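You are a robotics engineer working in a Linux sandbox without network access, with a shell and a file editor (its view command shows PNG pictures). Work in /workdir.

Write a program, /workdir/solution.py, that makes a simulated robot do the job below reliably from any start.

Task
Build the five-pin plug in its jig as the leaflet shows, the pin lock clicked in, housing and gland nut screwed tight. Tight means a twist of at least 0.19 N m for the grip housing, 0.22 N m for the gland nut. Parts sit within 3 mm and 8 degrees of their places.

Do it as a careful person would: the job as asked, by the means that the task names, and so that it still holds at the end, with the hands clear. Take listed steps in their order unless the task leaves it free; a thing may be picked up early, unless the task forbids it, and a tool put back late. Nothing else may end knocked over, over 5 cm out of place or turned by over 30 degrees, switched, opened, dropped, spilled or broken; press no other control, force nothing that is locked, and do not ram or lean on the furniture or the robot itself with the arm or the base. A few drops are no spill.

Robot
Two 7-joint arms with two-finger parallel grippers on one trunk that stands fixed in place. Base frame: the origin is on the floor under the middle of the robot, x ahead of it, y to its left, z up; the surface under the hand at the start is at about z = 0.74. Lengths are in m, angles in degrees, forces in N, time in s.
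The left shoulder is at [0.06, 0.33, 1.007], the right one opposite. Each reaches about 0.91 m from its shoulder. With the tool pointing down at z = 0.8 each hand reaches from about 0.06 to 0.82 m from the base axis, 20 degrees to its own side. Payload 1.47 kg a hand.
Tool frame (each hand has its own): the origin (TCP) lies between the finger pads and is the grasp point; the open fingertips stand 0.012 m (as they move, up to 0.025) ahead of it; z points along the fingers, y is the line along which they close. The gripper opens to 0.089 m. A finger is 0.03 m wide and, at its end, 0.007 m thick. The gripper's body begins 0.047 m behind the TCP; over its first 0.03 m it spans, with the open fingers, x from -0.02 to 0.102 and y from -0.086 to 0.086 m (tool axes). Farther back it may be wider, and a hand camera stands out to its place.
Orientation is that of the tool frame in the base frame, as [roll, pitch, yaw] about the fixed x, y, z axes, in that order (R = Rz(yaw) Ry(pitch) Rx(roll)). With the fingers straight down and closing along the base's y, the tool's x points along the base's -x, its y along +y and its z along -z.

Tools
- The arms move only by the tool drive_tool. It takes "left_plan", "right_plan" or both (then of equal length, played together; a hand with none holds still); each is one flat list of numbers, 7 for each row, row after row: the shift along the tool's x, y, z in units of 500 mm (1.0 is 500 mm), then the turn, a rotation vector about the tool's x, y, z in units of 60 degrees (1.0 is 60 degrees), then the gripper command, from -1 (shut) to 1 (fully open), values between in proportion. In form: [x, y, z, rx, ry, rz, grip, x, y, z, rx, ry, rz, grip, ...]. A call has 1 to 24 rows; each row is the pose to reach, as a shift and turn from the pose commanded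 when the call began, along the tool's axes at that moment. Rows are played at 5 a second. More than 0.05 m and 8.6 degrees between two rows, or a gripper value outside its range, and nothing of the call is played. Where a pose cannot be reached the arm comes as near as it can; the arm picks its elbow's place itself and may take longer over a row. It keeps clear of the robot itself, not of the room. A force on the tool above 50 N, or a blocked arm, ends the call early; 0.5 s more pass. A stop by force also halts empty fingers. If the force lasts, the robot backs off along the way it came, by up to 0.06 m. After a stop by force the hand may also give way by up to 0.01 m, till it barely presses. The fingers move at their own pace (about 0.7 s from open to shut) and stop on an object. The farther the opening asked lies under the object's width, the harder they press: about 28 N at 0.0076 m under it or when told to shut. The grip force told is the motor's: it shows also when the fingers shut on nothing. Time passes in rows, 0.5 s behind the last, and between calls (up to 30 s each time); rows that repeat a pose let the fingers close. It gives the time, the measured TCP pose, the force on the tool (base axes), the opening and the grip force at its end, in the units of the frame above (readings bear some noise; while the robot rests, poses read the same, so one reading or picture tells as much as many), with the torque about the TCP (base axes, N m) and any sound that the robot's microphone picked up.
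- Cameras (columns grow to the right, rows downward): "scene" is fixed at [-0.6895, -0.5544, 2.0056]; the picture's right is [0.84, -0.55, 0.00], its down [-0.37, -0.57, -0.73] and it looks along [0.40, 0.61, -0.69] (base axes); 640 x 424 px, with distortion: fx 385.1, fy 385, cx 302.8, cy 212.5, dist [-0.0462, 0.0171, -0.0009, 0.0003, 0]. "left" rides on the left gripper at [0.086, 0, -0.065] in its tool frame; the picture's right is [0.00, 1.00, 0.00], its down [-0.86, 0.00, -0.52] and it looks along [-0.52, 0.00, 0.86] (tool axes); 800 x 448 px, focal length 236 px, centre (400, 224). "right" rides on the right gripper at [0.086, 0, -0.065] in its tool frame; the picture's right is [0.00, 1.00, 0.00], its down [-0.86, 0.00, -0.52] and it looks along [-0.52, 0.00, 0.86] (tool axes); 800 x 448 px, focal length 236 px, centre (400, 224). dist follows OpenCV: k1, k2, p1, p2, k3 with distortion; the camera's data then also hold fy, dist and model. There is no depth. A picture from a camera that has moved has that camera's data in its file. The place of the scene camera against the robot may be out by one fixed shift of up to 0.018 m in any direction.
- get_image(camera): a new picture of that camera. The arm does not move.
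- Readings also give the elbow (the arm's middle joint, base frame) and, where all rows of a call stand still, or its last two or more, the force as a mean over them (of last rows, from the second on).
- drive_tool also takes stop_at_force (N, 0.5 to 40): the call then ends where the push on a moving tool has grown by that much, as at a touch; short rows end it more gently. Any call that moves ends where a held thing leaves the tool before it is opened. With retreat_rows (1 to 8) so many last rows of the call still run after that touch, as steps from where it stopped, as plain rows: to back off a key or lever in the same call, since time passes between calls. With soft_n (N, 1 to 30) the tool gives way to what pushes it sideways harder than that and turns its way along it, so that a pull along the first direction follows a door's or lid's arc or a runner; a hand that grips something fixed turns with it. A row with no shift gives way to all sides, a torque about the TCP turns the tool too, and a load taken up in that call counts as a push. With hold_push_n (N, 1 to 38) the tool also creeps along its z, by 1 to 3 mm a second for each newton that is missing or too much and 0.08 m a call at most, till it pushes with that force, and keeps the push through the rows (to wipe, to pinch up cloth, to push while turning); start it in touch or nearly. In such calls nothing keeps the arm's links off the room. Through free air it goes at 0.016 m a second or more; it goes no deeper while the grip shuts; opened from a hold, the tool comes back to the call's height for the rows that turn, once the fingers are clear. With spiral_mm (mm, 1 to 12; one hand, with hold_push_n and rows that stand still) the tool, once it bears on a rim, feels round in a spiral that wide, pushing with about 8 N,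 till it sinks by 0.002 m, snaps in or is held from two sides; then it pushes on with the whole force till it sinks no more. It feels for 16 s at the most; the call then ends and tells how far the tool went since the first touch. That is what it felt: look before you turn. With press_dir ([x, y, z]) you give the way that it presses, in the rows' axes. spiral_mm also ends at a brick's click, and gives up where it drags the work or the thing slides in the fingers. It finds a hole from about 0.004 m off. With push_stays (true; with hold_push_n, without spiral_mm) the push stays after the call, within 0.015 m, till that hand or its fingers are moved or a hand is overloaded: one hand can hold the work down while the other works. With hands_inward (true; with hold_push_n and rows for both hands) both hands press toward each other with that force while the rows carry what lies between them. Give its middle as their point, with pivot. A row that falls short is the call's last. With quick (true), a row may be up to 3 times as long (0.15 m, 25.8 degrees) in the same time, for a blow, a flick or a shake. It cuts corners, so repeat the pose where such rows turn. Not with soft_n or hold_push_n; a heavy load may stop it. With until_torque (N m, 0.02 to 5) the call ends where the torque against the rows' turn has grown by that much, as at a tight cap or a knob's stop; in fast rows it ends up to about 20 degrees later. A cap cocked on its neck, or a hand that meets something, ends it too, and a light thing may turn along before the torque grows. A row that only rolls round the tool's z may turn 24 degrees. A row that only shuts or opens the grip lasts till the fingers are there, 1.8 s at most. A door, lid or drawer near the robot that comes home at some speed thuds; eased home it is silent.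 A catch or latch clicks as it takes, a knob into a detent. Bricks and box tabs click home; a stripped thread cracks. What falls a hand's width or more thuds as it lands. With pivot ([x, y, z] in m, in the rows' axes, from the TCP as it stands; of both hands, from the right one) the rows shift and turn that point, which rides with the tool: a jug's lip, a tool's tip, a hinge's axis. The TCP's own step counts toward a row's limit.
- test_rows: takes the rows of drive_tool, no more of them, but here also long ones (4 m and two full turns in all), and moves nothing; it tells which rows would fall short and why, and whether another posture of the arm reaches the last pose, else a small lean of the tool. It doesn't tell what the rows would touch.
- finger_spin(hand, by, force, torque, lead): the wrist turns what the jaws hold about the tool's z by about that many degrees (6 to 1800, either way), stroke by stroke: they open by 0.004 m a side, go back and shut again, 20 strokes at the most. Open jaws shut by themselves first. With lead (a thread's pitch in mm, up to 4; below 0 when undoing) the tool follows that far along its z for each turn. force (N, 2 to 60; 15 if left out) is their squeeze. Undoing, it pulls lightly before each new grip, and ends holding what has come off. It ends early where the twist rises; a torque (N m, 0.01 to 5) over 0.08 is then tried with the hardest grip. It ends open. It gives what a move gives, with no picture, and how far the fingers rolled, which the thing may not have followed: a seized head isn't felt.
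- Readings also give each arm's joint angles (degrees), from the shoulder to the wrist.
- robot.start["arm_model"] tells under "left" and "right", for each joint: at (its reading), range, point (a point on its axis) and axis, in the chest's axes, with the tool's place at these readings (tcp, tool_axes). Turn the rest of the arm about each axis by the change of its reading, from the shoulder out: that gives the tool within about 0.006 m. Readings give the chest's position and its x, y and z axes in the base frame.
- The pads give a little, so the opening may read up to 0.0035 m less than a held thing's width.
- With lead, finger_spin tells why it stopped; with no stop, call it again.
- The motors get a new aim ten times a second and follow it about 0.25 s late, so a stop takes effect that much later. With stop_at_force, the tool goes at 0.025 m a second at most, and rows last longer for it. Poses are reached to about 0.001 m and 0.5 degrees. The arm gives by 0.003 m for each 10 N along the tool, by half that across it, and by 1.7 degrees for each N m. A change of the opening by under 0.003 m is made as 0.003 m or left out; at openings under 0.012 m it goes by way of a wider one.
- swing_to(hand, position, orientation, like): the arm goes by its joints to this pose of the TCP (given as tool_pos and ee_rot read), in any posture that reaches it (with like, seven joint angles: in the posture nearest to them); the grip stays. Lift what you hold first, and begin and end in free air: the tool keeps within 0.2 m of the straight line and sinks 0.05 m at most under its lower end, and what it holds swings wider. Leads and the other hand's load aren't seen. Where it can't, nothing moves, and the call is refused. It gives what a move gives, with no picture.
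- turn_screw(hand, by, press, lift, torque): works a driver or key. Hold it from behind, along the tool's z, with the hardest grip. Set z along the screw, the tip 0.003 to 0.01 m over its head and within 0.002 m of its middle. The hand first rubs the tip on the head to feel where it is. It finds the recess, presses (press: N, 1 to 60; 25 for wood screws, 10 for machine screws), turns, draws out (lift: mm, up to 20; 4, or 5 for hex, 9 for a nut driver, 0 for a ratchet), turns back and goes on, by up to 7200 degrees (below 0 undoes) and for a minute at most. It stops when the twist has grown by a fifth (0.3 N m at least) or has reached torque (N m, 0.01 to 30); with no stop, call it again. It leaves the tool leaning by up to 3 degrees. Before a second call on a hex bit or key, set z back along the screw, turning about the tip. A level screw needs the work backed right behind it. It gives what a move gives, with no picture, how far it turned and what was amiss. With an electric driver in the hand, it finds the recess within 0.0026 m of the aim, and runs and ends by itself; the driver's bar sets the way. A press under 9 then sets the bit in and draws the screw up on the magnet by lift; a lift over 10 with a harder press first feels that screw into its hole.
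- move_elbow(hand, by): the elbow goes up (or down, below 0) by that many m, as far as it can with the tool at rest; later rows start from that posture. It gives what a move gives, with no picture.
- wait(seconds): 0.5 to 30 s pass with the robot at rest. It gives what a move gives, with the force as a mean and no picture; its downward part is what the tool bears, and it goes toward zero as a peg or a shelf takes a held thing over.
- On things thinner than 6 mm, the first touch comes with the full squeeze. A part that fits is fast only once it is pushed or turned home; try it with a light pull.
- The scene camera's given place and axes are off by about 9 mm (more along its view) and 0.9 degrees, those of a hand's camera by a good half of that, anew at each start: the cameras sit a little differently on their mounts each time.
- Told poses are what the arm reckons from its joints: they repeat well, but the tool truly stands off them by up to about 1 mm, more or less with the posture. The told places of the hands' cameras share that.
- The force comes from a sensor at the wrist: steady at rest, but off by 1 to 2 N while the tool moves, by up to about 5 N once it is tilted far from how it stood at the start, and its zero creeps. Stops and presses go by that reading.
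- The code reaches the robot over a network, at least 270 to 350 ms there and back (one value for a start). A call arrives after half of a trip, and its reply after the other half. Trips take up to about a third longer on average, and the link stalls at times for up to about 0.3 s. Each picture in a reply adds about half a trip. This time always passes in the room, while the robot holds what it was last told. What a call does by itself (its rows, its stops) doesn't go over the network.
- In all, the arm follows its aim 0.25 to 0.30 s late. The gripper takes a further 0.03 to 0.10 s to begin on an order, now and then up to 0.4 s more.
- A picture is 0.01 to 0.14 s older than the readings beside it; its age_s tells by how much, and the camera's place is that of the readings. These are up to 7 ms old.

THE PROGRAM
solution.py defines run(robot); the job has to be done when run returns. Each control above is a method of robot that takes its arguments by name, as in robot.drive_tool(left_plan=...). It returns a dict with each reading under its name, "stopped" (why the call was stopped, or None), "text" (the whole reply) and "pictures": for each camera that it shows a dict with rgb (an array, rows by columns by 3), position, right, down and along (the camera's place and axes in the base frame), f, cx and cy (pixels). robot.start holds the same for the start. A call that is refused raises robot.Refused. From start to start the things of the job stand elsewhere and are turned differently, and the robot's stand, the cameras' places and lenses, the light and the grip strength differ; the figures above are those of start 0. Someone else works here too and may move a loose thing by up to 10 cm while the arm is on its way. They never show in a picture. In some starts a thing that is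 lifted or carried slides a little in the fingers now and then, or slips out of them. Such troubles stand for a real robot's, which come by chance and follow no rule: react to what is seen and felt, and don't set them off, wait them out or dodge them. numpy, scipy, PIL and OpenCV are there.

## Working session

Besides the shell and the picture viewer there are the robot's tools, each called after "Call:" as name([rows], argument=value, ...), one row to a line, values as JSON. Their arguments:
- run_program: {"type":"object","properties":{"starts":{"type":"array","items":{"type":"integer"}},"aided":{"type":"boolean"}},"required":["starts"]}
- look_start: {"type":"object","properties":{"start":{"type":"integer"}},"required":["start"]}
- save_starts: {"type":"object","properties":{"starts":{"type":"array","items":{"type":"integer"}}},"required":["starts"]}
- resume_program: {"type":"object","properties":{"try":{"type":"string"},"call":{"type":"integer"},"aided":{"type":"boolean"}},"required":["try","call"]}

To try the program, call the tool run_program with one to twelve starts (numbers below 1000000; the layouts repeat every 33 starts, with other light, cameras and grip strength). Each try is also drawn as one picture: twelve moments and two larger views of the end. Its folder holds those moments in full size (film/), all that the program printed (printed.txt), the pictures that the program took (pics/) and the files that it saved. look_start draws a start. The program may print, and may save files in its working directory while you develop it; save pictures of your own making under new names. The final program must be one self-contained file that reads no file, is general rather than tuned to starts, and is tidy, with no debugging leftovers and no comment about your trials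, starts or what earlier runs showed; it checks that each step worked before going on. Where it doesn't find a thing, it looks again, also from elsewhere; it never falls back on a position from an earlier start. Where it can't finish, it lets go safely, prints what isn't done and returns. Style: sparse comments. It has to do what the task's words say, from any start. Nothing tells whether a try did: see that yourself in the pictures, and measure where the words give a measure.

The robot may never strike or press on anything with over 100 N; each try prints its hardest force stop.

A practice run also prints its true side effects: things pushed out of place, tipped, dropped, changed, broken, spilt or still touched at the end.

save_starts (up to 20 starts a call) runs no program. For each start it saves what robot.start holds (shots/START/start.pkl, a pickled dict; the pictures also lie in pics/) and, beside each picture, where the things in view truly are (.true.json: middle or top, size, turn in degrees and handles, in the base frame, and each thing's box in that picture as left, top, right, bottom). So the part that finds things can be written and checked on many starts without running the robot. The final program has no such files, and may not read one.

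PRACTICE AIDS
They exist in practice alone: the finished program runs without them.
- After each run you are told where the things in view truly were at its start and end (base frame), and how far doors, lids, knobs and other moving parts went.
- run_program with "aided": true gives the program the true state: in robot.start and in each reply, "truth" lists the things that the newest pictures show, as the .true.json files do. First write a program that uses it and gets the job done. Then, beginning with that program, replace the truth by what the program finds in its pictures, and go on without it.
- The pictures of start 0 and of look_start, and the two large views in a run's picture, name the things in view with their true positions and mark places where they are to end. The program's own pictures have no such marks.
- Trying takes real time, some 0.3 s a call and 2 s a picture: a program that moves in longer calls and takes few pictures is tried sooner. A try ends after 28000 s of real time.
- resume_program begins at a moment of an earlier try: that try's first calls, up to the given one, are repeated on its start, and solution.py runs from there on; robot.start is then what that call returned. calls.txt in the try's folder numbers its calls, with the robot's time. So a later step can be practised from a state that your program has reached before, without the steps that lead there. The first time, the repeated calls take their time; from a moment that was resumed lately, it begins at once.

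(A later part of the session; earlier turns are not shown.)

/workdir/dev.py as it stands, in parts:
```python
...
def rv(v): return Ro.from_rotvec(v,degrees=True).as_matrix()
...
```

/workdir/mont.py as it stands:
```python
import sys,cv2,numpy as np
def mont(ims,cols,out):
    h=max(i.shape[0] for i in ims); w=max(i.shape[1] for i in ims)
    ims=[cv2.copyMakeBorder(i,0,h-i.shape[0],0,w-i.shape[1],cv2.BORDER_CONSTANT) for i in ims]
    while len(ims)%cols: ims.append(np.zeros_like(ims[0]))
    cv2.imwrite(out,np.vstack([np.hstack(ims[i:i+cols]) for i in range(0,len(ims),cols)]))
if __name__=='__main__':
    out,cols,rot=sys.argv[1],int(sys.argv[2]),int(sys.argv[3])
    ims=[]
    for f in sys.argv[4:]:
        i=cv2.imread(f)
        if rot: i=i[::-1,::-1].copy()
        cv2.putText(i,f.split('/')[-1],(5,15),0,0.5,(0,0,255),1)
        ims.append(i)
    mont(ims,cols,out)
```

Call:
run_program(starts=[0], aided=true)

```text
start 0: the program ran to its end; ended at 179 s after 125 calls; force stops 0; side effects: none; picture: runs/004_start0/film.png
truly, at the start (base frame, m): front shell middle [0.486, 0.105, 0.774], turned -165.0 degrees; brass pin middle [0.7, 0.37, 0.783], turned -90.0 degrees; brass pin middle [0.7, 0.34, 0.783], turned -90.0 degrees; green-banded earth pin middle [0.7, 0.31, 0.785], turned -90.0 degrees; brass pin middle [0.7, 0.28, 0.783], turned -90.0 degrees; brass pin middle [0.7, 0.25, 0.783], turned -90.0 degrees; cord seal middle [0.571, -0.288, 0.75], turned -40.0 degrees; clamp ring middle [0.811, -0.118, 0.747], turned -174.0 degrees; pin lock middle [0.758, -0.209, 0.76], turned -27.0 degrees; grip housing middle [0.496, -0.2, 0.766], turned -85.0 degrees; gland nut middle [0.626, -0.13, 0.756], turned -93.0 degrees
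truly, at the end (base frame, m): front shell middle [0.486, 0.105, 0.774], turned -165.0 degrees; brass pin middle [0.7, 0.37, 0.783], turned -90.0 degrees; brass pin middle [0.7, 0.34, 0.783], turned -90.0 degrees; green-banded earth pin middle [0.7, 0.31, 0.785], turned -90.0 degrees; brass pin middle [0.7, 0.28, 0.783], turned -90.0 degrees; brass pin middle [0.7, 0.25, 0.783], turned -90.0 degrees; cord seal middle [0.571, -0.288, 0.75], turned -40.0 degrees; clamp ring middle [0.811, -0.118, 0.747], turned -174.0 degrees; pin lock middle [0.758, -0.209, 0.76], turned -27.0 degrees; grip housing middle [0.496, -0.2, 0.766], turned -85.0 degrees; gland nut middle [0.626, -0.13, 0.756], turned -93.0 degrees
.0997, 0.7522]
right_ee_rot: [-179.9, 0.1, 180.0]
right_force: [0.2, -0.2, 0.4]
right_moment: [0.0, 0.06, 0.0]
right_width: 0.0887
right_grip_force: 0.2
right_joint angles: [130.1, -88.3, -91.7, 142.3, -90.4, 87.6, -87.6]
right_elbow: [0.289, -0.52, 1.0141]
right joints allow a turn about the tool's z of: [260.0, -80.0]
chest position: [-0.0, 0.0, 1.0069]
chest axes: [[1.0, 0.0, 0.0], [0.0, 1.0, 0.0], [0.0, 0.0, 1.0]]
stopped in row 9 (right hand): the force on the tool changed by as much as was asked; the commanded pose now lies on the row's line, as far along as the tool got
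{'stopped': None, 'text': 'right hand would fall short: row 2 (row 2: the arm is stretched; short by 0.22 m and 0.0 degrees; no clear posture reaches the last pose from here)', 'right hand would fall short': 'row 2 (row 2: the arm is stretched; short by 0.22 m and 0.0 degrees; no clear posture reaches the last pose from here)', 'truth': [{'name': 'front shell', 'centre': [0.486, 0.105, 0.774], 'size': [0.063, 0.067, 0.068], 'yaw': -165.0, 'tilt': 0, 'foot_top_z': [0.74, 0.808]}, {'name': 'brass pin', 'centre': [0.7, 0.37, 0.783], 'size': [0.013, 0.013, 0.074], 'yaw': -90.0, 'tilt': 0, 'foot_top_z': [0.746, 0.82]}, {'name': 'brass pin', 'centre': [0.7, 0.34, 0.783], 'size': [0.013, 0.013, 0.074], 'yaw': -90.0, 'tilt': 0, 'foot_top_z': [0.746, 0.82]}, {'name': 'green-banded earth pin', 'centre': [0.7, 0.31, 0.785], 'size': [0.015, 0.015, 0.079], 'yaw': -90.0, 'tilt': 0, 'foot_top_z': [0.746, 0.825]}, {'name': 'brass pin', 'centre': [0.7, 0.28, 0.783], 'size': [0.013, 0.013, 0.074], 'yaw': -90.0, 'tilt': 0, 'foot_top_z': [0.746, 0.82]}, {'name': 'brass pin', 'centre': [0.7, 0.25, 0.783], 'size': [0.013, 0.013, 0.074], 'yaw': -90.0, 'tilt': 0, 'foot_top_z': [0.746, 0.82]}, {'name': 'cord seal', 'centre': [0.571, -0.288, 0.75], 'size': [0.024, 0.024, 0.021], 'yaw': -40.0, 'tilt': 0, 'foot_top_z': [0.74, 0.761]}, {'name': 'clamp ring', 'centre': [0.811, -0.118, 0.747], 'size': [0.031, 0.031, 0.014], 'yaw': -174.0, 'tilt': 0, 'foot_top_z': [0.74, 0.754]}, {'name': 'pin lock', 'centre': [0.758, -0.209, 0.76], 'size': [0.048, 0.048, 0.039], 'yaw': -27.0, 'tilt': 0, 'foot_top_z': [0.74, 0.779]}, {'name': 'grip housing', 'centre': [0.496, -0.2, 0.766], 'size': [0.061, 0.061, 0.105], 'yaw': -85.0, 'tilt': 99, 'foot_top_z': [0.728, 0.805]}, {'name': 'gland nut', 'centre': [0.626, -0.13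, 0.756], 'size': [0.042, 0.042, 0.032], 'yaw': -93.0, 'tilt': 0, 'foot_top_z': [0.74, 0.772]}], 'pictures': {}}
```

```bash
cd /workdir; grep -E "short|stopped|^right_tool_pos|^right_width" runs/004_start0/printed.txt | cut -c1-200; python3 - <<'E'
from dev import *
L=pickle.load(open('runs/004_start0/log.pkl','rb'))
for i,p in enumerate(L):
    P,R=p['tool']
    C=np.array([p['right'],p['down'],p['along']]).T
    print(i,p['tag'],p['hand'][0],R.T@(p['position']-P),R.T@p['along'],R.T@p['right'],p['width'],p['q'])
E
```

```text
right_tool_pos: [0.4495, -0.3998, 1.0001]
right_width: 0.0887
short left [0.62 0.1  0.83] [0.6022 0.0991 0.8257] None
short left [0.6439 0.1    0.8358] [0.6369 0.0993 0.8344] None
left hand out of reach, approached as far as the arm can: row 6 (row 6: joint 7 at its end (1 is at the shoulder); short by 0.007 m and 5.0 degrees)
right_tool_pos: [0.4496, -0.3998, 0.9998]
right_width: 0.0887
short left [0.6369 0.0993 0.93  ] [0.6368 0.099  0.848 ] None
short right [ 0.496  -0.2287  0.841 ] [ 0.496  -0.2017  0.8395] None
short right [ 0.626  -0.15    0.8066] [ 0.6266 -0.1304  0.8017] None
short right [ 0.6266 -0.1304  0.93  ] [ 0.6266 -0.1304  0.8562] None
right_tool_pos: [0.3505, -0.0999, 0.9006]
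right_width: 0.0
short right [ 0.35 -0.1   0.73] [ 0.3503 -0.1003  0.7645] stopped in row 6 (right hand): the force on the tool changed by as much as was asked; the commanded pose now lies on the row's line, as far al
right_tool_pos: [0.3503, -0.1003, 0.7645]
right_width: 0.0
stopped in row 6 (right hand): the force on the tool changed by as much as was asked; the commanded pose now lies on the row's line, as far along as the tool got
short right [ 0.35 -0.1   0.73] [ 0.3497 -0.0997  0.7522] stopped in row 9 (right hand): the force on the tool changed by as much as was asked; the commanded pose now lies on the row's line, as far al
right_tool_pos: [0.3497, -0.0997, 0.7522]
right_width: 0.0887
stopped in row 9 (right hand): the force on the tool changed by as much as was asked; the commanded pose now lies on the row's line, as far along as the tool got
{'stopped': None, 'text': 'right hand would fall short: row 2 (row 2: the arm is stretched; short by 0.22 m and 0.0 degrees; no clear posture reaches the last pose from here)', 'right hand would fall 
0 over l [ 0.0871 -0.0005 -0.0634] [-0.5181 -0.001   0.8553] [-0.0017  1.      0.0001] 0.0887 [-97.5, -21.3, 96.5, 105.6, 22.2, 73.2, 172.7]
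1 jig l [ 0.0861 -0.0005 -0.064 ] [-0.5171 -0.0014  0.856 ] [-0.0019  1.      0.0005] 0.0887 [-110.7, -56.1, 109.2, 86.9, 53.9, 76.0, 172.9]
2 jig l [ 0.0864 -0.0006 -0.0645] [-0.5171 -0.0012  0.856 ] [-0.002   1.      0.0002] 0.0887 [-111.5, -60.1, 112.3, 88.6, 57.7, 71.5, 171.3]
3 jig l [ 0.0856 -0.0007 -0.0643] [-0.5172 -0.0008  0.8558] [-0.0008  1.      0.0004] 0.0887 [-113.4, -54.9, 117.0, 89.0, 51.5, 68.9, 128.9]
4 jig l [ 0.0856 -0.0002 -0.0639] [-0.517   0.0004  0.856 ] [ 0.0001  1.     -0.0004] 0.0887 [-116.3, -50.7, 123.0, 89.5, 45.5, 65.6, 86.6]
5 jig l [ 0.086   0.0002 -0.0643] [-0.5165  0.      0.8563] [-0.0005  1.     -0.0004] 0.0887 [-119.8, -46.6, 129.7, 90.4, 39.3, 61.8, 44.5]
6 jig l [ 0.0862 -0.0002 -0.0639] [-0.5171 -0.0016  0.8559] [-0.0021  1.      0.0006] 0.0887 [-108.8, -36.8, 124.1, 116.8, 74.7, 38.0, 101.6]
7 jig l [ 0.0865 -0.0003 -0.0643] [-0.5169 -0.0028  0.856 ] [-0.0031  1.      0.0015] 0.0887 [-90.7, -50.9, 113.0, 117.1, 67.7, 31.8, 163.6]
8 jig l [ 0.0863 -0.     -0.0648] [-0.5153 -0.0025  0.857 ] [-0.0023  1.      0.0015] 0.0887 [-89.3, -84.1, 89.4, 108.2, 87.6, 71.2, 175.4]
9 jig l [ 0.0864 -0.0008 -0.0644] [-0.5175 -0.0013  0.8557] [-0.0025  1.      0.0001] 0.0887 [-128.7, -87.3, 78.4, 57.1, 92.4, 115.7, 175.3]
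10 shell l [ 0.0862 -0.0002 -0.0644] [-0.5177 -0.0004  0.8556] [-0.0007  1.      0.    ] 0.0887 [-84.3, -95.1, 74.3, 116.9, 87.3, 106.3, 159.1]
11 shell l [ 0.0863 -0.0008 -0.0641] [-0.5187 -0.0012  0.855 ] [-0.001   1.      0.0009] 0.0887 [-106.9, -85.3, 81.2, 87.9, 78.1, 122.7, 161.9]
12 shell l [ 0.0859 -0.0002 -0.064 ] [-0.5171 -0.0006  0.8559] [-0.0005  1.      0.0005] 0.0887 [-83.5, -93.1, 76.7, 117.2, 86.6, 103.4, 114.2]
13 shell l [ 0.0857 -0.0001 -0.0643] [-0.5174 -0.0003  0.8558] [-0.0006  1.      0.0001] 0.0887 [-83.3, -92.6, 77.2, 117.2, 86.3, 102.6, 69.2]
14 shell l [ 0.0862 -0.0002 -0.0639] [-0.517   0.0002  0.856 ] [-0.0004  1.     -0.0004] 0.0887 [-82.8, -91.5, 77.7, 117.6, 85.7, 101.7, 24.5]
15 shell l [ 0.0862  0.0002 -0.064 ] [-0.5166 -0.0023  0.8563] [-0.0024  1.      0.0012] 0.0887 [-90.5, -78.1, 82.9, 129.2, 99.9, 106.8, 53.2]
16 shell l [ 0.0862 -0.0006 -0.0642] [-0.5174  0.0008  0.8557] [-0.0008  1.     -0.0014] 0.0887 [-66.8, -84.4, 83.0, 145.7, 111.0, 83.4, 99.9]
17 shell l [ 0.0865 -0.0004 -0.0643] [-0.5174 -0.0007  0.8558] [-0.0013  1.     -0.    ] 0.0887 [-52.8, -88.3, 86.6, 142.5, 94.7, 61.8, 162.6]
18 pins l [ 0.0864 -0.0006 -0.0644] [-0.5172 -0.0007  0.8559] [-0.0012  1.      0.0001] 0.0887 [-136.1, -70.9, 97.1, 73.7, 69.7, 88.9, 151.3]
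19 pins l [ 0.0864 -0.0002 -0.0639] [-0.5177 -0.0004  0.8555] [-0.0012  1.     -0.0002] 0.0887 [-135.7, -72.3, 98.1, 75.1, 70.8, 87.0, 151.2]
20 pins l [ 0.0862 -0.0003 -0.064 ] [-0.5157 -0.0012  0.8567] [-0.0008  1.      0.0009] 0.0887 [-110.9, -71.3, 95.8, 112.5, 97.5, 56.4, 129.9]
21 pins l [ 0.0869  0.     -0.0641] [-0.5171 -0.002   0.8559] [-0.0009  1.      0.0018] 0.0887 [-103.0, -71.9, 98.3, 123.1, 121.2, 45.9, 114.2]
22 pins l [ 0.0865 -0.     -0.0638] [-0.5184 -0.0003  0.8551] [-0.0001  1.0001  0.0003] 0.0887 [-129.0, -69.3, 95.7, 95.6, 89.9, 82.2, 89.9]
23 pins l [ 0.0855 -0.     -0.0641] [-0.5172 -0.0005  0.8559] [-0.0003  1.      0.0005] 0.0887 [-135.6, -73.5, 94.9, 74.6, 72.9, 89.7, 60.4]
24 pins l [ 0.0864 -0.0003 -0.0643] [-0.5169 -0.0011  0.856 ] [-0.0013  1.      0.0005] 0.0887 [-136.0, -81.8, 84.5, 73.6, 83.7, 97.8, 175.4]
25 housing r [ 0.0875 -0.0002 -0.0643] [-0.5176 -0.0014  0.8557] [-0.0016  1.      0.0006] 0.0887 [116.8, -46.9, -88.6, 124.1, -51.7, 68.3, -126.2]
26 housing r [ 0.0875 -0.0006 -0.0643] [-0.5176 -0.0004  0.8556] [-0.001   1.     -0.0002] 0.0887 [119.8, -48.3, -94.9, 125.7, -55.7, 64.0, -124.6]
27 housing r [ 0.0872  0.0007 -0.0637] [-0.5165 -0.0025  0.8562] [-0.0035  1.      0.0008] 0.0887 [119.5, -55.5, -91.9, 125.0, -61.6, 69.6, -166.2]
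28 housing r [ 0.0871  0.0012 -0.0642] [-0.5147 -0.0033  0.8573] [-0.0029  0.9999  0.0023] 0.0887 [122.6, -89.1, -78.4, 123.2, -82.9, 99.1, -175.4]
29 housing r [ 0.0874  0.0005 -0.064 ] [-0.5155 -0.0023  0.857 ] [-0.0018  1.      0.0016] 0.0887 [126.1, -104.2, -71.0, 123.3, -91.7, 112.8, -175.5]
30 housing r [ 0.0872 -0.0007 -0.0647] [-0.5173 -0.0017  0.8558] [-0.     1.     0.002] 0.0887 [105.4, -96.1, -85.7, 155.7, -123.4, 90.9, -101.5]
31 housing r [ 0.0867 -0.0014 -0.0638] [-0.5184 -0.0001  0.8551] [-0.0007  1.     -0.0003] 0.0887 [126.9, -94.5, -75.4, 127.6, -93.5, 109.2, -62.9]
32 housing r [ 0.0861 -0.0009 -0.0639] [-0.5179 -0.0016  0.8555] [-0.0025  1.      0.0004] 0.0887 [124.4, -97.1, -74.7, 123.2, -87.7, 106.5, -22.9]
33 housing r [ 0.0863 -0.001  -0.0641] [-0.5163 -0.0019  0.8564] [-0.0016  1.      0.0013] 0.0887 [152.3, -80.0, -86.5, 106.3, -86.9, 124.7, -13.3]
34 seal r [ 0.0874 -0.0002 -0.064 ] [-0.5174 -0.0012  0.8558] [-0.0018  1.      0.0005] 0.0887 [119.2, -94.5, -82.8, 112.1, -91.9, 98.5, -129.3]
35 seal r [ 0.0868 -0.0011 -0.064 ] [-0.517   0.0001  0.8559] [0.0004 0.9999 0.    ] 0.0887 [119.4, -94.9, -82.5, 111.7, -91.8, 99.0, -84.1]
36 seal r [ 0.0861 -0.0014 -0.0638] [-0.5171  0.0009  0.8559] [ 0.0008  1.     -0.0006] 0.0887 [119.3, -95.5, -82.3, 111.9, -92.3, 99.1, -39.4]
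37 nut r [ 0.0874 -0.0002 -0.0641] [-0.5171 -0.0003  0.8559] [-0.0013  1.     -0.0005] 0.0887 [148.4, -92.4, -81.6, 89.4, -92.5, 98.3, -122.1]
38 nut r [ 0.0872  0.0004 -0.0639] [-0.5169 -0.0024  0.8561] [-0.0027  1.      0.0011] 0.0887 [148.7, -92.9, -81.2, 89.1, -92.9, 98.8, -167.6]
39 nut r [ 0.087   0.0008 -0.0643] [-0.5168 -0.0013  0.8561] [-0.0013  1.      0.0008] 0.0887 [148.7, -92.4, -81.6, 88.9, -92.5, 98.4, -175.5]
40 nut r [ 0.0871  0.0007 -0.0642] [-0.5168 -0.0014  0.8561] [-0.0016  1.      0.0007] 0.0887 [148.7, -92.4, -81.5, 88.9, -92.5, 98.4, -175.5]
41 lock r [ 0.0875 -0.0003 -0.0642] [-0.5171 -0.002   0.8559] [-0.0021  1.      0.001 ] 0.0887 [158.0, -89.0, -83.8, 58.3, -95.6, 91.7, -143.8]
42 lock r [ 0.0874  0.0008 -0.0646] [-0.5181 -0.0018  0.8553] [-0.0029  1.      0.0003] 0.0887 [152.4, -87.8, -87.4, 64.2, -89.4, 84.9, -175.1]
43 lock r [ 0.0873 -0.     -0.0649] [-0.5169 -0.0002  0.856 ] [-0.0008  0.9999 -0.0001] 0.0887 [134.4, -89.8, -92.4, 94.9, -110.3, 64.9, -135.8]
44 ring r [ 0.0881 -0.0002 -0.0644] [-0.518  -0.002   0.8554] [-0.001   1.      0.0018] 0.0887 [159.2, -93.1, -90.3, 65.0, -105.6, 66.7, -147.9]
45 ring r [ 0.0877  0.0003 -0.0652] [-0.5167 -0.0022  0.8561] [-0.0013  1.      0.0016] 0.0887 [148.7, -95.0, -95.8, 80.5, -121.2, 52.2, -134.8]
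46 fing r [ 0.0874 -0.0004 -0.0639] [-0.5168 -0.0011  0.8562] [-0.0011  1.      0.0008] 0.0887 [132.2, -82.8, -68.1, 136.2, -68.9, 99.5, -88.3]
47 fing r [ 0.0873 -0.0005 -0.064 ] [-0.5168 -0.0006  0.8561] [-0.0015  1.     -0.0001] 0.0668 [132.1, -82.9, -68.2, 136.3, -68.9, 99.4, -88.4]
48 fing r [ 0.0874 -0.0003 -0.0641] [-0.5172 -0.0008  0.8559] [-0.0014  1.      0.    ] 0.0448 [132.1, -82.9, -68.2, 136.2, -68.9, 99.4, -88.6]
49 fing r [ 0.0875 -0.     -0.0641] [-0.5172 -0.0004  0.8558] [-0.0014  1.     -0.0003] 0.022 [132.1, -82.6, -68.1, 136.6, -69.0, 99.4, -88.2]
50 fing r [ 0.0874 -0.0003 -0.0642] [-0.5164 -0.0009  0.8564] [-0.001   1.      0.0005] 0.0 [132.1, -82.7, -68.2, 136.1, -68.7, 99.3, -88.6]
```

```bash
cd /workdir; cat > show.py <<'E'
from dev import *
import cv2
from mont import mont
def crop(p,X,half,sc,flip=True):
    C=np.array([p['right'],p['down'],p['along']]); c=C@(np.array(X)-p['position'])
    u,v=c[:2]/c[2]*p['f']+[p['cx'],p['cy']]
    im=cv2.getRectSubPix(np.ascontiguousarray(p['rgb'][:,:,::-1]),(2*half,2*half),(float(round(u))+.5,float(round(v))+.5))
    im=cv2.resize(im,None,fx=sc,fy=sc,interpolation=cv2.INTER_CUBIC)
    return im[::-1,::-1].copy() if flip else im
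E
python3 - <<'E'
from show import *
L=pickle.load(open('runs/004_start0/log.pkl','rb'))
ims=[crop(L[i],[0.486,0.105,0.785],80,3) for i in (11,12,14,15)]+[crop(L[i],[0.7,0.31,0.79],80,3) for i in (19,21,23)]+[crop(L[41],[0.758,-0.209,0.76],60,4)]
mont(ims,4,'v/m.png')
E
```

```text
(no output)
```

View /workdir/v/m.png

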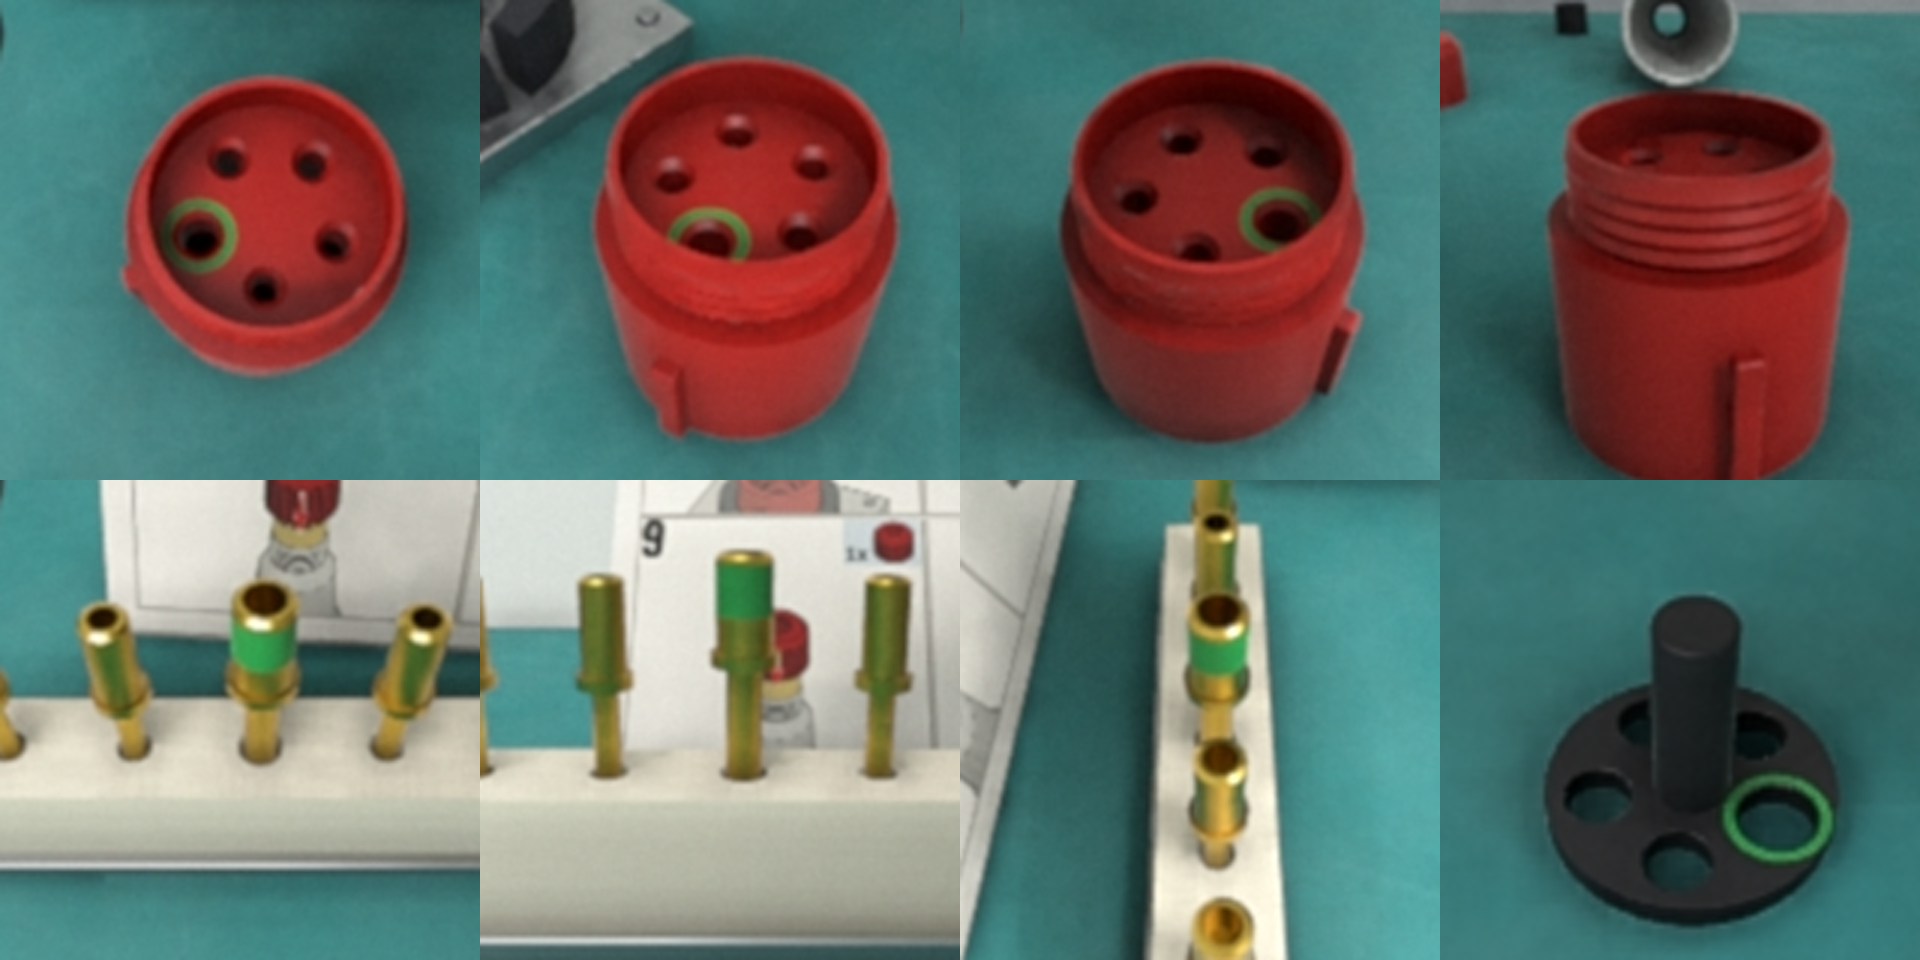

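```bash
cd /workdir; cat > ba.py <<'E'
from dev import *
import cv2
from scipy.optimize import least_squares
CN=np.array([[0,1,0],[-0.8558,0,-0.5173],[-0.5173,0,0.8558]]); CN=Ro.from_matrix(CN).as_matrix()
TN=np.array([0.086,0,-0.0641])
def base(p,mode):
    C=Ro.from_matrix(np.array([p['right'],p['down'],p['along']])).as_matrix()
    P,R=p['tool']
    if mode=='cam': return np.array(p['position']),C
    if mode=='tool': return P+R@TN, CN@R.T
    if mode=='hyb': return P+C.T@CN@TN, C
def cam(b,m):
    c,C=b
    return c+C.T@CN@m[:3]*1e-3, rv(m[3:6])@C
def matches(L):
    s=cv2.SIFT_create(contrastThreshold=0.02,enable_precise_upscale=True)
    F=[s.detectAndCompute(cv2.cvtColor(p['rgb'],cv2.COLOR_RGB2GRAY),None) for p in L]
    out=[]
    for i in range(len(L)):
        for j in range(i):
            mm=[a for a,b in cv2.BFMatcher().knnMatch(F[i][1],F[j][1],k=2) if a.distance<0.7*b.distance]
            if len(mm)<8: continue
            a=np.array([F[i][0][m.queryIdx].pt for m in mm]); b=np.array([F[j][0][m.trainIdx].pt for m in mm])
            k=np.linalg.norm(a-b,axis=1)>4
            if k.sum()>5: out.append((i,j,a[k],b[k]))
    return out
def res(m,B,M,f=235.5,pp=(399.5,223.5)):
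    cs=[cam(b,m) for b in B]; r=[]
    if len(m)>6: f=f+m[6]
    for i,j,a,b in M:
        da=np.c_[(a-pp)/f,np.ones(len(a))]@cs[i][1]; db=np.c_[(b-pp)/f,np.ones(len(a))]@cs[j][1]
        t=cs[j][0]-cs[i][0]
        na=np.cross(t,db); nb=np.cross(t,da)
        e=(da*na).sum(1)
        g=np.sqrt(((na@cs[i][1].T)[:,:2]**2).sum(1)+((nb@cs[j][1].T)[:,:2]**2).sum(1))
        r.append(e/g*f)
    return np.concatenate(r)
if __name__=='__main__':
    L0=pickle.load(open('runs/004_start0/log.pkl','rb'))
    for h in ('left','right'):
        L=[p for p in L0 if p['hand']==h]
        M=matches(L)
        for mode in ('cam','tool','hyb'):
          for n in (6,7):
            B=[base(p,mode) for p in L]
            m=np.zeros(n)
            for sc in (3,0.5): m=least_squares(res,m,args=(B,M),loss='cauchy',f_scale=sc).x
            r=res(m,B,M); print(h,mode,m,len(r),np.median(abs(r)),(abs(r)<1).mean())
E
python3 ba.py
```

```text
left cam [ 4.6624  3.7023 -2.8346 -0.172   0.0166 -0.056 ] 9610 19.457426068041542 0.34443288241415193
left cam [ 4.502   3.7005 -2.6552 -0.196   0.0194 -0.0583 -0.2667] 9610 19.487301963577714 0.34391259105098854
left tool [ 4.8726  3.1807 -3.6305 -0.1695 -0.038  -0.1051] 9610 19.568149188029643 0.3396462018730489
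left tool [ 4.1355  3.2128 -2.7862 -0.2735 -0.0212 -0.1156 -1.2384] 9610 19.614179680907085 0.33954214360041624
left hyb [ 4.7551  3.1962 -3.6988 -0.192  -0.0354 -0.0936] 9610 19.620717434435765 0.341207075962539
left hyb [ 4.4759  3.2272 -3.3242 -0.2289 -0.0255 -0.0978 -0.5051] 9610 19.67929699151815 0.3419354838709677
right cam [1.217  0.6564 0.5867 0.2767 0.6667 0.1858] 7487 36.05995253847519 0.18271670896220116
right cam [-1.0578  0.6546  1.826  -0.0627  0.6286  0.2124 -3.6344] 7487 36.01116959060778 0.1811139308134099
right tool [2.0457 0.7371 0.7495 0.2764 0.7265 0.0175] 7487 36.0131310092389 0.17136369707492988
right tool [ 0.7109  2.4007  1.0406  0.0553  0.8416  0.113  -1.8449] 7487 35.596649679149046 0.16628823293709097
right hyb [1.6055 0.2594 0.6867 0.2951 0.6691 0.1392] 7487 36.009798478414446 0.18204888473353814
right hyb [-0.6236  0.2589  1.4853 -0.0194  0.6357  0.1572 -3.3316] 7487 35.96814540719409 0.1757713369841058
```

```bash
cd /workdir; cat > /tmp/c.py <<'E'
import sys; sys.path.insert(0,'/workdir')
from ba import *
L0=pickle.load(open('runs/004_start0/log.pkl','rb'))
for h in ('left','right'):
    L=[p for p in L0 if p['hand']==h]
    M=matches(L)
    B=[base(p,'cam') for p in L]
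    m=np.zeros(6)
    for sc in (3,0.5): m=least_squares(res,m,args=(B,M),loss='cauchy',f_scale=sc).x
    M2=[]
    for x in M:
        k=abs(res(m,B,[x]))<2
        if k.sum()>=8 and k.mean()>0.4: M2.append((x[0],x[1],x[2][k],x[3][k]))
    for mode in ('cam','tool','hyb'):
        B=[base(p,mode) for p in L]
        for pp in ((399.5,223.5),(400,224)):
            r=least_squares(res,m,args=(B,M2,235.5,pp),loss='cauchy',f_scale=0.4)
            print(h,mode,pp,r.x,len(r.fun),np.median(abs(r.fun)),r.cost)
E
python3 /tmp/c.py
```

```text
left cam (399.5, 223.5) [ 4.4477  3.6685 -3.0042 -0.1952  0.0103 -0.0592] 2649 0.2283932320303225 122.12575288963404
left cam (400, 224) [ 4.2151  3.8617 -3.0483 -0.1235 -0.0345 -0.0517] 2649 0.23968531980547153 123.48052696597541
left tool (399.5, 223.5) [ 4.4915  2.9548 -3.844  -0.1967 -0.0898 -0.1031] 2649 0.24330339222044928 135.77669040528198
left tool (400, 224) [ 4.2474  3.2725 -3.8739 -0.1179 -0.115  -0.0964] 2649 0.24479084906876836 135.7161266407932
left hyb (399.5, 223.5) [ 4.3655  3.0073 -3.965  -0.2226 -0.0755 -0.1024] 2649 0.2521707640986804 136.71465446402394
left hyb (400, 224) [ 4.1324  3.3023 -3.9693 -0.1431 -0.1051 -0.0978] 2649 0.24857203095805488 135.68627852664582
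right cam (399.5, 223.5) [ 2.4481 -1.137   0.4783  0.3127  0.3703  0.1059] 1020 0.31664275686582066 69.68059583728072
right cam (400, 224) [ 2.5646 -0.9178  1.0607  0.3822  0.3039  0.1308] 1020 0.3139074868209278 69.69815207731932
right tool (399.5, 223.5) [ 4.7533 -3.4272  2.9869  0.2461  0.2026 -0.1089] 1020 0.37015452771198276 77.83503912712293
right tool (400, 224) [ 4.9319 -3.1822  3.7674  0.3156  0.1437 -0.0918] 1020 0.3752904204801065 78.19605662507601
right hyb (399.5, 223.5) [ 4.0592 -3.0652  3.557   0.3151  0.2894 -0.0058] 1020 0.34474000011673167 72.25665664862275
right hyb (400, 224) [ 4.2003 -2.8001  3.9045  0.3874  0.2154  0.015 ] 1020 0.34464838746148513 72.75578749259475
```

```bash
cd /workdir; cat > geo.py <<'E'
from dev import *
import cv2
from scipy.optimize import least_squares
from scipy.ndimage import map_coordinates
from ba import base,cam,CN,TN
from mont import mont
F=235.5; PP=np.array([399.5,223.5])
def proj(cm,X):
    q=(X-cm[0])@cm[1].T
    return q[...,:2]/q[...,2:]*F+PP
def circ(r,z,c=(0,0),n=48):
    return ('c',r,z,c,n)
def side(r0,z0,r1,z1,c=(0,0),n=6): return ('s',r0,z0,r1,z1,c,n)
def line(a,b,n=12): return ('l',np.array(a,float),np.array(b,float),n)
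def sample(prims,eye):
    P=[];T=[];I=[]
    for k,p in enumerate(prims):
        if p[0]=='c':
            _,r,z,c,n=p; a=(np.arange(n)+.5)*2*np.pi/n
            P.append(np.c_[c[0]+r*np.cos(a),c[1]+r*np.sin(a),np.full(n,z)]); T.append(np.c_[-np.sin(a),np.cos(a),0*a])
        elif p[0]=='l':
            _,a,b,n=p; t=((np.arange(n)+1)/(n+1))[:,None]
            P.append(a+t*(b-a)); T.append(np.tile((b-a)/np.linalg.norm(b-a),(n,1)))
        else:
            _,r0,z0,r1,z1,c,n=p; e=eye[:2]-c; D=np.hypot(*e); re=r0+(r1-r0)*(eye[2]-z0)/(z1-z0)
            t=((np.arange(n)+1)/(n+1))[:,None]; PP_=[];TT=[]
            for s in (1,-1):
                a=np.arctan2(e[1],e[0])+s*np.arccos(np.clip(re/D,-1,1)); u=np.array([np.cos(a),np.sin(a)])
                A=np.r_[c+r0*u,z0];B=np.r_[c+r1*u,z1]
                PP_.append(A+t*(B-A)); TT.append(np.tile((B-A)/np.linalg.norm(B-A),(n,1))*(1 if abs(re)<D else 0))
            P.append(np.vstack(PP_));T.append(np.vstack(TT))
        I.append(np.full(len(P[-1]),k))
    return np.vstack(P),np.vstack(T),np.concatenate(I)
def inside(poly,r,z):
    poly=np.array(poly,float); ins=np.zeros(r.shape,bool)
    for (a,b),(c,d) in zip(poly,np.roll(poly,1,0)):
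        if b!=d: ins^=((b>z)!=(d>z))&(r<a+(z-b)*(c-a)/(d-b))
    return ins
def hidden(P,eye,solids):
    d=eye-P; d/=np.linalg.norm(d,axis=1)[:,None]
    Q=P[:,None]+d[:,None]*np.arange(1.2,110,1.0)[None,:,None]
    h=np.zeros(len(P),bool)
    for s in solids:
        if callable(s): h|=s(Q).any(1)
        else: h|=inside(s[1],np.hypot(Q[...,0]-s[0][0],Q[...,1]-s[0][1])+0.02,Q[...,2]+0.02).any(1)
    return h
def measure(img,uv,n,L):
    s=np.arange(-L-1,L+1.01,0.5); t=np.c_[-n[:,1],n[:,0]]
    prof=0
    for k in (-1,0,1):
        q=uv[:,None]+s[None,:,None]*n[:,None]+k*t[:,None]
        prof=prof+cv2.remap(img,q[...,0].astype(np.float32),q[...,1].astype(np.float32),cv2.INTER_CUBIC)/3
    g=np.linalg.norm(prof[:,2:]-prof[:,:-2],axis=2); s=s[1:-1]
    pk=(g[:,1:-1]>=g[:,2:])&(g[:,1:-1]>g[:,:-2])
    sc=g[:,1:-1]*pk*np.exp(-.5*(s[1:-1]/L)**2)
    i=sc.argmax(1)+1; a=np.arange(len(i))
    l,c,r=g[a,i-1],g[a,i],g[a,i+1]
    return s[i]+0.25*(l-r)/np.minimum(l-2*c+r,-1e-6), c*(sc.max(1)>0)
def fit(views,model,par,free,Ls=(5,3,2,1.5,1.5),mounts=None,thr=4,verbose=True):
    par=dict(par)
    def getm(q,h): return np.array([q.get(f'{h[0]}m{i}',0) for i in range(6)]) if mounts is None else mounts[h]
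    def pts(q,v):
        prims,solids,R,t=model(q,v); cm=cam(base(v,'cam'),getm(q,v['hand']))
        eye=R.T@(cm[0]*1e3-t); P,T,I=sample(prims,eye)
        return P,T,I,eye,solids,R,t,cm
    for L in Ls:
        obs=[]
        for v in views:
            P,T,I,eye,solids,R,t,cm=pts(par,v)
            W=(P@R.T+t)*1e-3; uv=proj(cm,W); d=proj(cm,W+T@R.T*1e-4)-uv; nn=np.linalg.norm(d,axis=1)
            n=np.c_[-d[:,1],d[:,0]]/np.maximum(nn,1e-9)[:,None]
            k=np.where(~hidden(P,eye,solids)&(nn>1e-6)&(uv>4).all(1)&(uv<[795,443]).all(1))[0]
            if len(k)==0: obs.append((k,np.zeros((0,2)),np.zeros((0,2)),k)); continue
            o,s=measure(cv2.GaussianBlur(v['rgb'].astype(np.float32),(0,0),0.6),uv[k],n[k],L)
            g=s>thr; k=k[g]; obs.append((k,uv[k]+o[g,None]*n[k],n[k],I[k]))
        x0=np.array([par[f] for f in free],float)
        def f(x):
            q=dict(par); q.update(zip(free,x)); r=[]
            for v,(k,m,n,_) in zip(views,obs):
                P,T,I,eye,solids,R,t,cm=pts(q,v)
                r.append(((proj(cm,(P[k]@R.T+t)*1e-3)-m)*n).sum(1))
            return np.concatenate(r+[0.05*(x-x0)])
        if free:
            r=least_squares(f,x0,loss='cauchy',f_scale=max(0.3,L/5),max_nfev=15); par.update(zip(free,r.x))
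    if verbose and free: print({k:round(float(par[k]),2) for k in free},'med',np.median(abs(r.fun)).round(3),len(r.fun))
    return par,[(v,pts(par,v),o) for v,o in zip(views,obs)]
def draw(out,size=480,cols=4,fn='v/m.png',meas=False):
    ims=[]
    for v,(P,T,I,eye,solids,R,t,cm),o in out:
        uv=proj(cm,(P@R.T+t)*1e-3); k=~hidden(P,eye,solids)&(abs(T).sum(1)>0)
        lo,hi=uv.min(0)-8,uv.max(0)+8; c=(lo+hi)/2; s=size/max(hi-lo)
        A=np.array([[s,0,size/2-s*c[0]],[0,s,size/2-s*c[1]]])
        im=cv2.warpAffine(v['rgb'][:,:,::-1].copy(),A,(size,size),flags=cv2.INTER_CUBIC)
        im=(255*(im/255.)**0.7).astype(np.uint8)
        for p in uv[k]: cv2.circle(im,tuple(np.round((A@np.r_[p,1])*16).astype(int)),14,(255,0,255) if v['tag'] in('housing',) else (0,255,255),-1,cv2.LINE_AA,4)
        if meas:
            for p in o[1]: cv2.circle(im,tuple(np.round((A@np.r_[p,1])*16).astype(int)),14,(255,0,0),-1,cv2.LINE_AA,4)
        ims.append(im[::-1,::-1].copy())
    mont(ims,cols,fn)
E
cat > /tmp/j.py <<'E'
import sys; sys.path.insert(0,'/workdir')
from geo import *
L=pickle.load(open('runs/004_start0/log.pkl','rb'))
def jig(q,v):
    a,b,h=q['a'],q['b'],q['h']; ro,ri,H,rc,zc=q['ro'],q['ri'],q['H'],q['rc'],q['zc']
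    cs=[(a,b),(-a,b),(-a,-b),(a,-b)]
    pr=[line((*cs[i],h),(*cs[i-1],h),16) for i in range(4)]+[line((*cs[i],0),(*cs[i-1],0),16) for i in range(4)]
    pr+=[circ(ro,H),circ(ro,h),circ(ri,h),circ(rc,H),circ(ri,zc),side(ro,h,ro,H)]
    so=[((0,0),[(ri,h),(ro,h),(ro,H),(rc,H),(ri,zc)]),lambda Q:(abs(Q[...,0])<a)&(abs(Q[...,1])<b)&(Q[...,2]<h)]
    return pr,so,rv([0,0,q['yaw']]),np.array([q['x'],q['y'],q['z']])
q=dict(a=55,b=55,h=6,ro=45,ri=32,H=26,rc=35,zc=22,x=620,y=100,z=740,yaw=0,lm0=4.45,lm1=3.67,lm2=-3.0,lm3=-.195,lm4=.01,lm5=-.06)
V=L[1:10]
q,out=fit(V,jig,q,[],Ls=(3,))
draw(out[:8])
E
python3 /tmp/j.py
```

```text
(no output)
```

View /workdir/v/m.png

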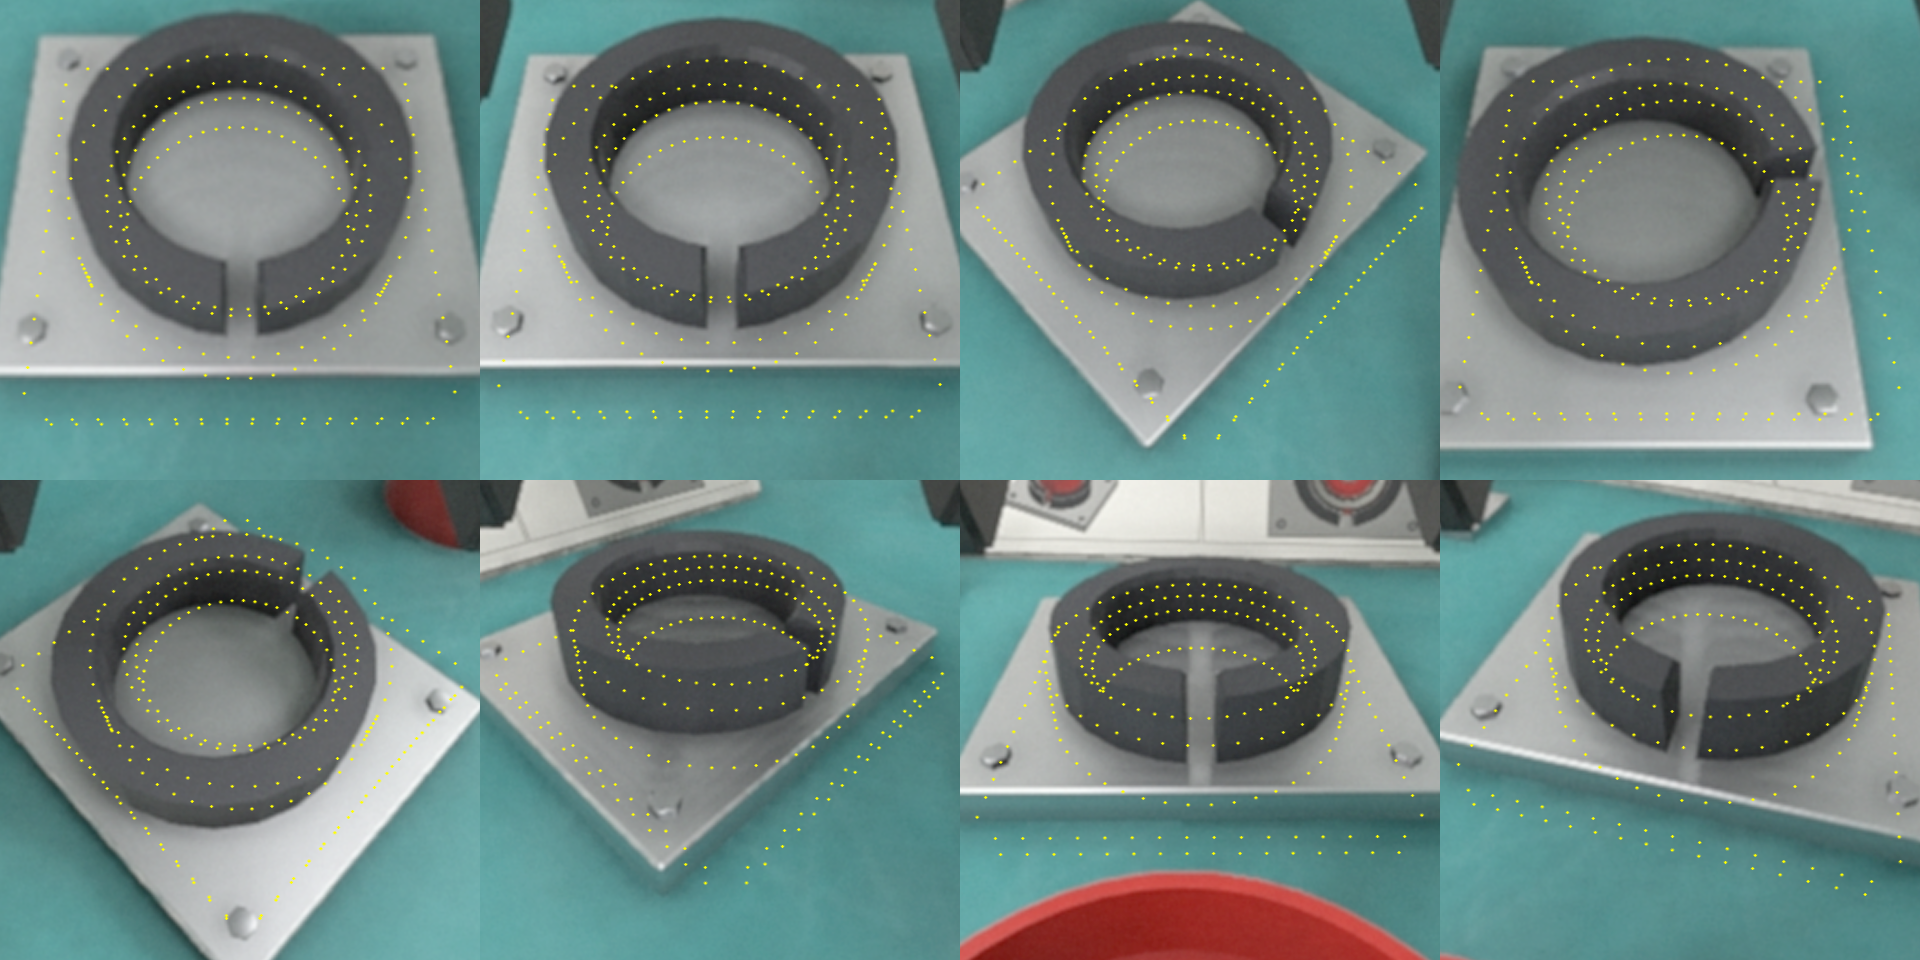

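```bash
cd /workdir; python3 - <<'E'
s=open('/tmp/j.py').read()
s=s[:s.index('q=dict')]+'''
q=dict(a=60,b=60,h=8,ro=45,ri=32,H=28,rc=35,zc=24,x=630,y=100,z=740,yaw=0,lm0=4.45,lm1=3.67,lm2=-3.0,lm3=-.195,lm4=.01,lm5=-.06)
V=L[1:10]
q,out=fit(V,jig,q,'a b h ro ri H x y yaw'.split(),Ls=(5,3,2))
q,out=fit(V,jig,q,'a b h ro ri H rc zc x y z yaw lm0 lm1 lm2 lm3 lm4 lm5'.split(),Ls=(2,1.5,1.5))
draw(out[:8])
'''
open('/tmp/j.py','w').write(s)
E
time python3 /tmp/j.py
```

```text
{'a': 57.64, 'b': 64.4, 'h': 11.68, 'ro': 45.63, 'ri': 31.97, 'H': 27.43, 'x': 629.98, 'y': 99.43, 'yaw': -0.08} med 0.404 1582
{'a': 57.4, 'b': 64.38, 'h': 10.84, 'ro': 45.39, 'ri': 32.06, 'H': 28.67, 'rc': 32.8, 'zc': 26.11, 'x': 629.83, 'y': 99.23, 'z': 740.98, 'yaw': -0.15, 'lm0': 3.48, 'lm1': 3.32, 'lm2': -3.43, 'lm3': -0.45, 'lm4': -0.02, 'lm5': -0.17} med 0.287 1564
real	0m5.446s
user	0m9.913s
sys	0m0.132s
```

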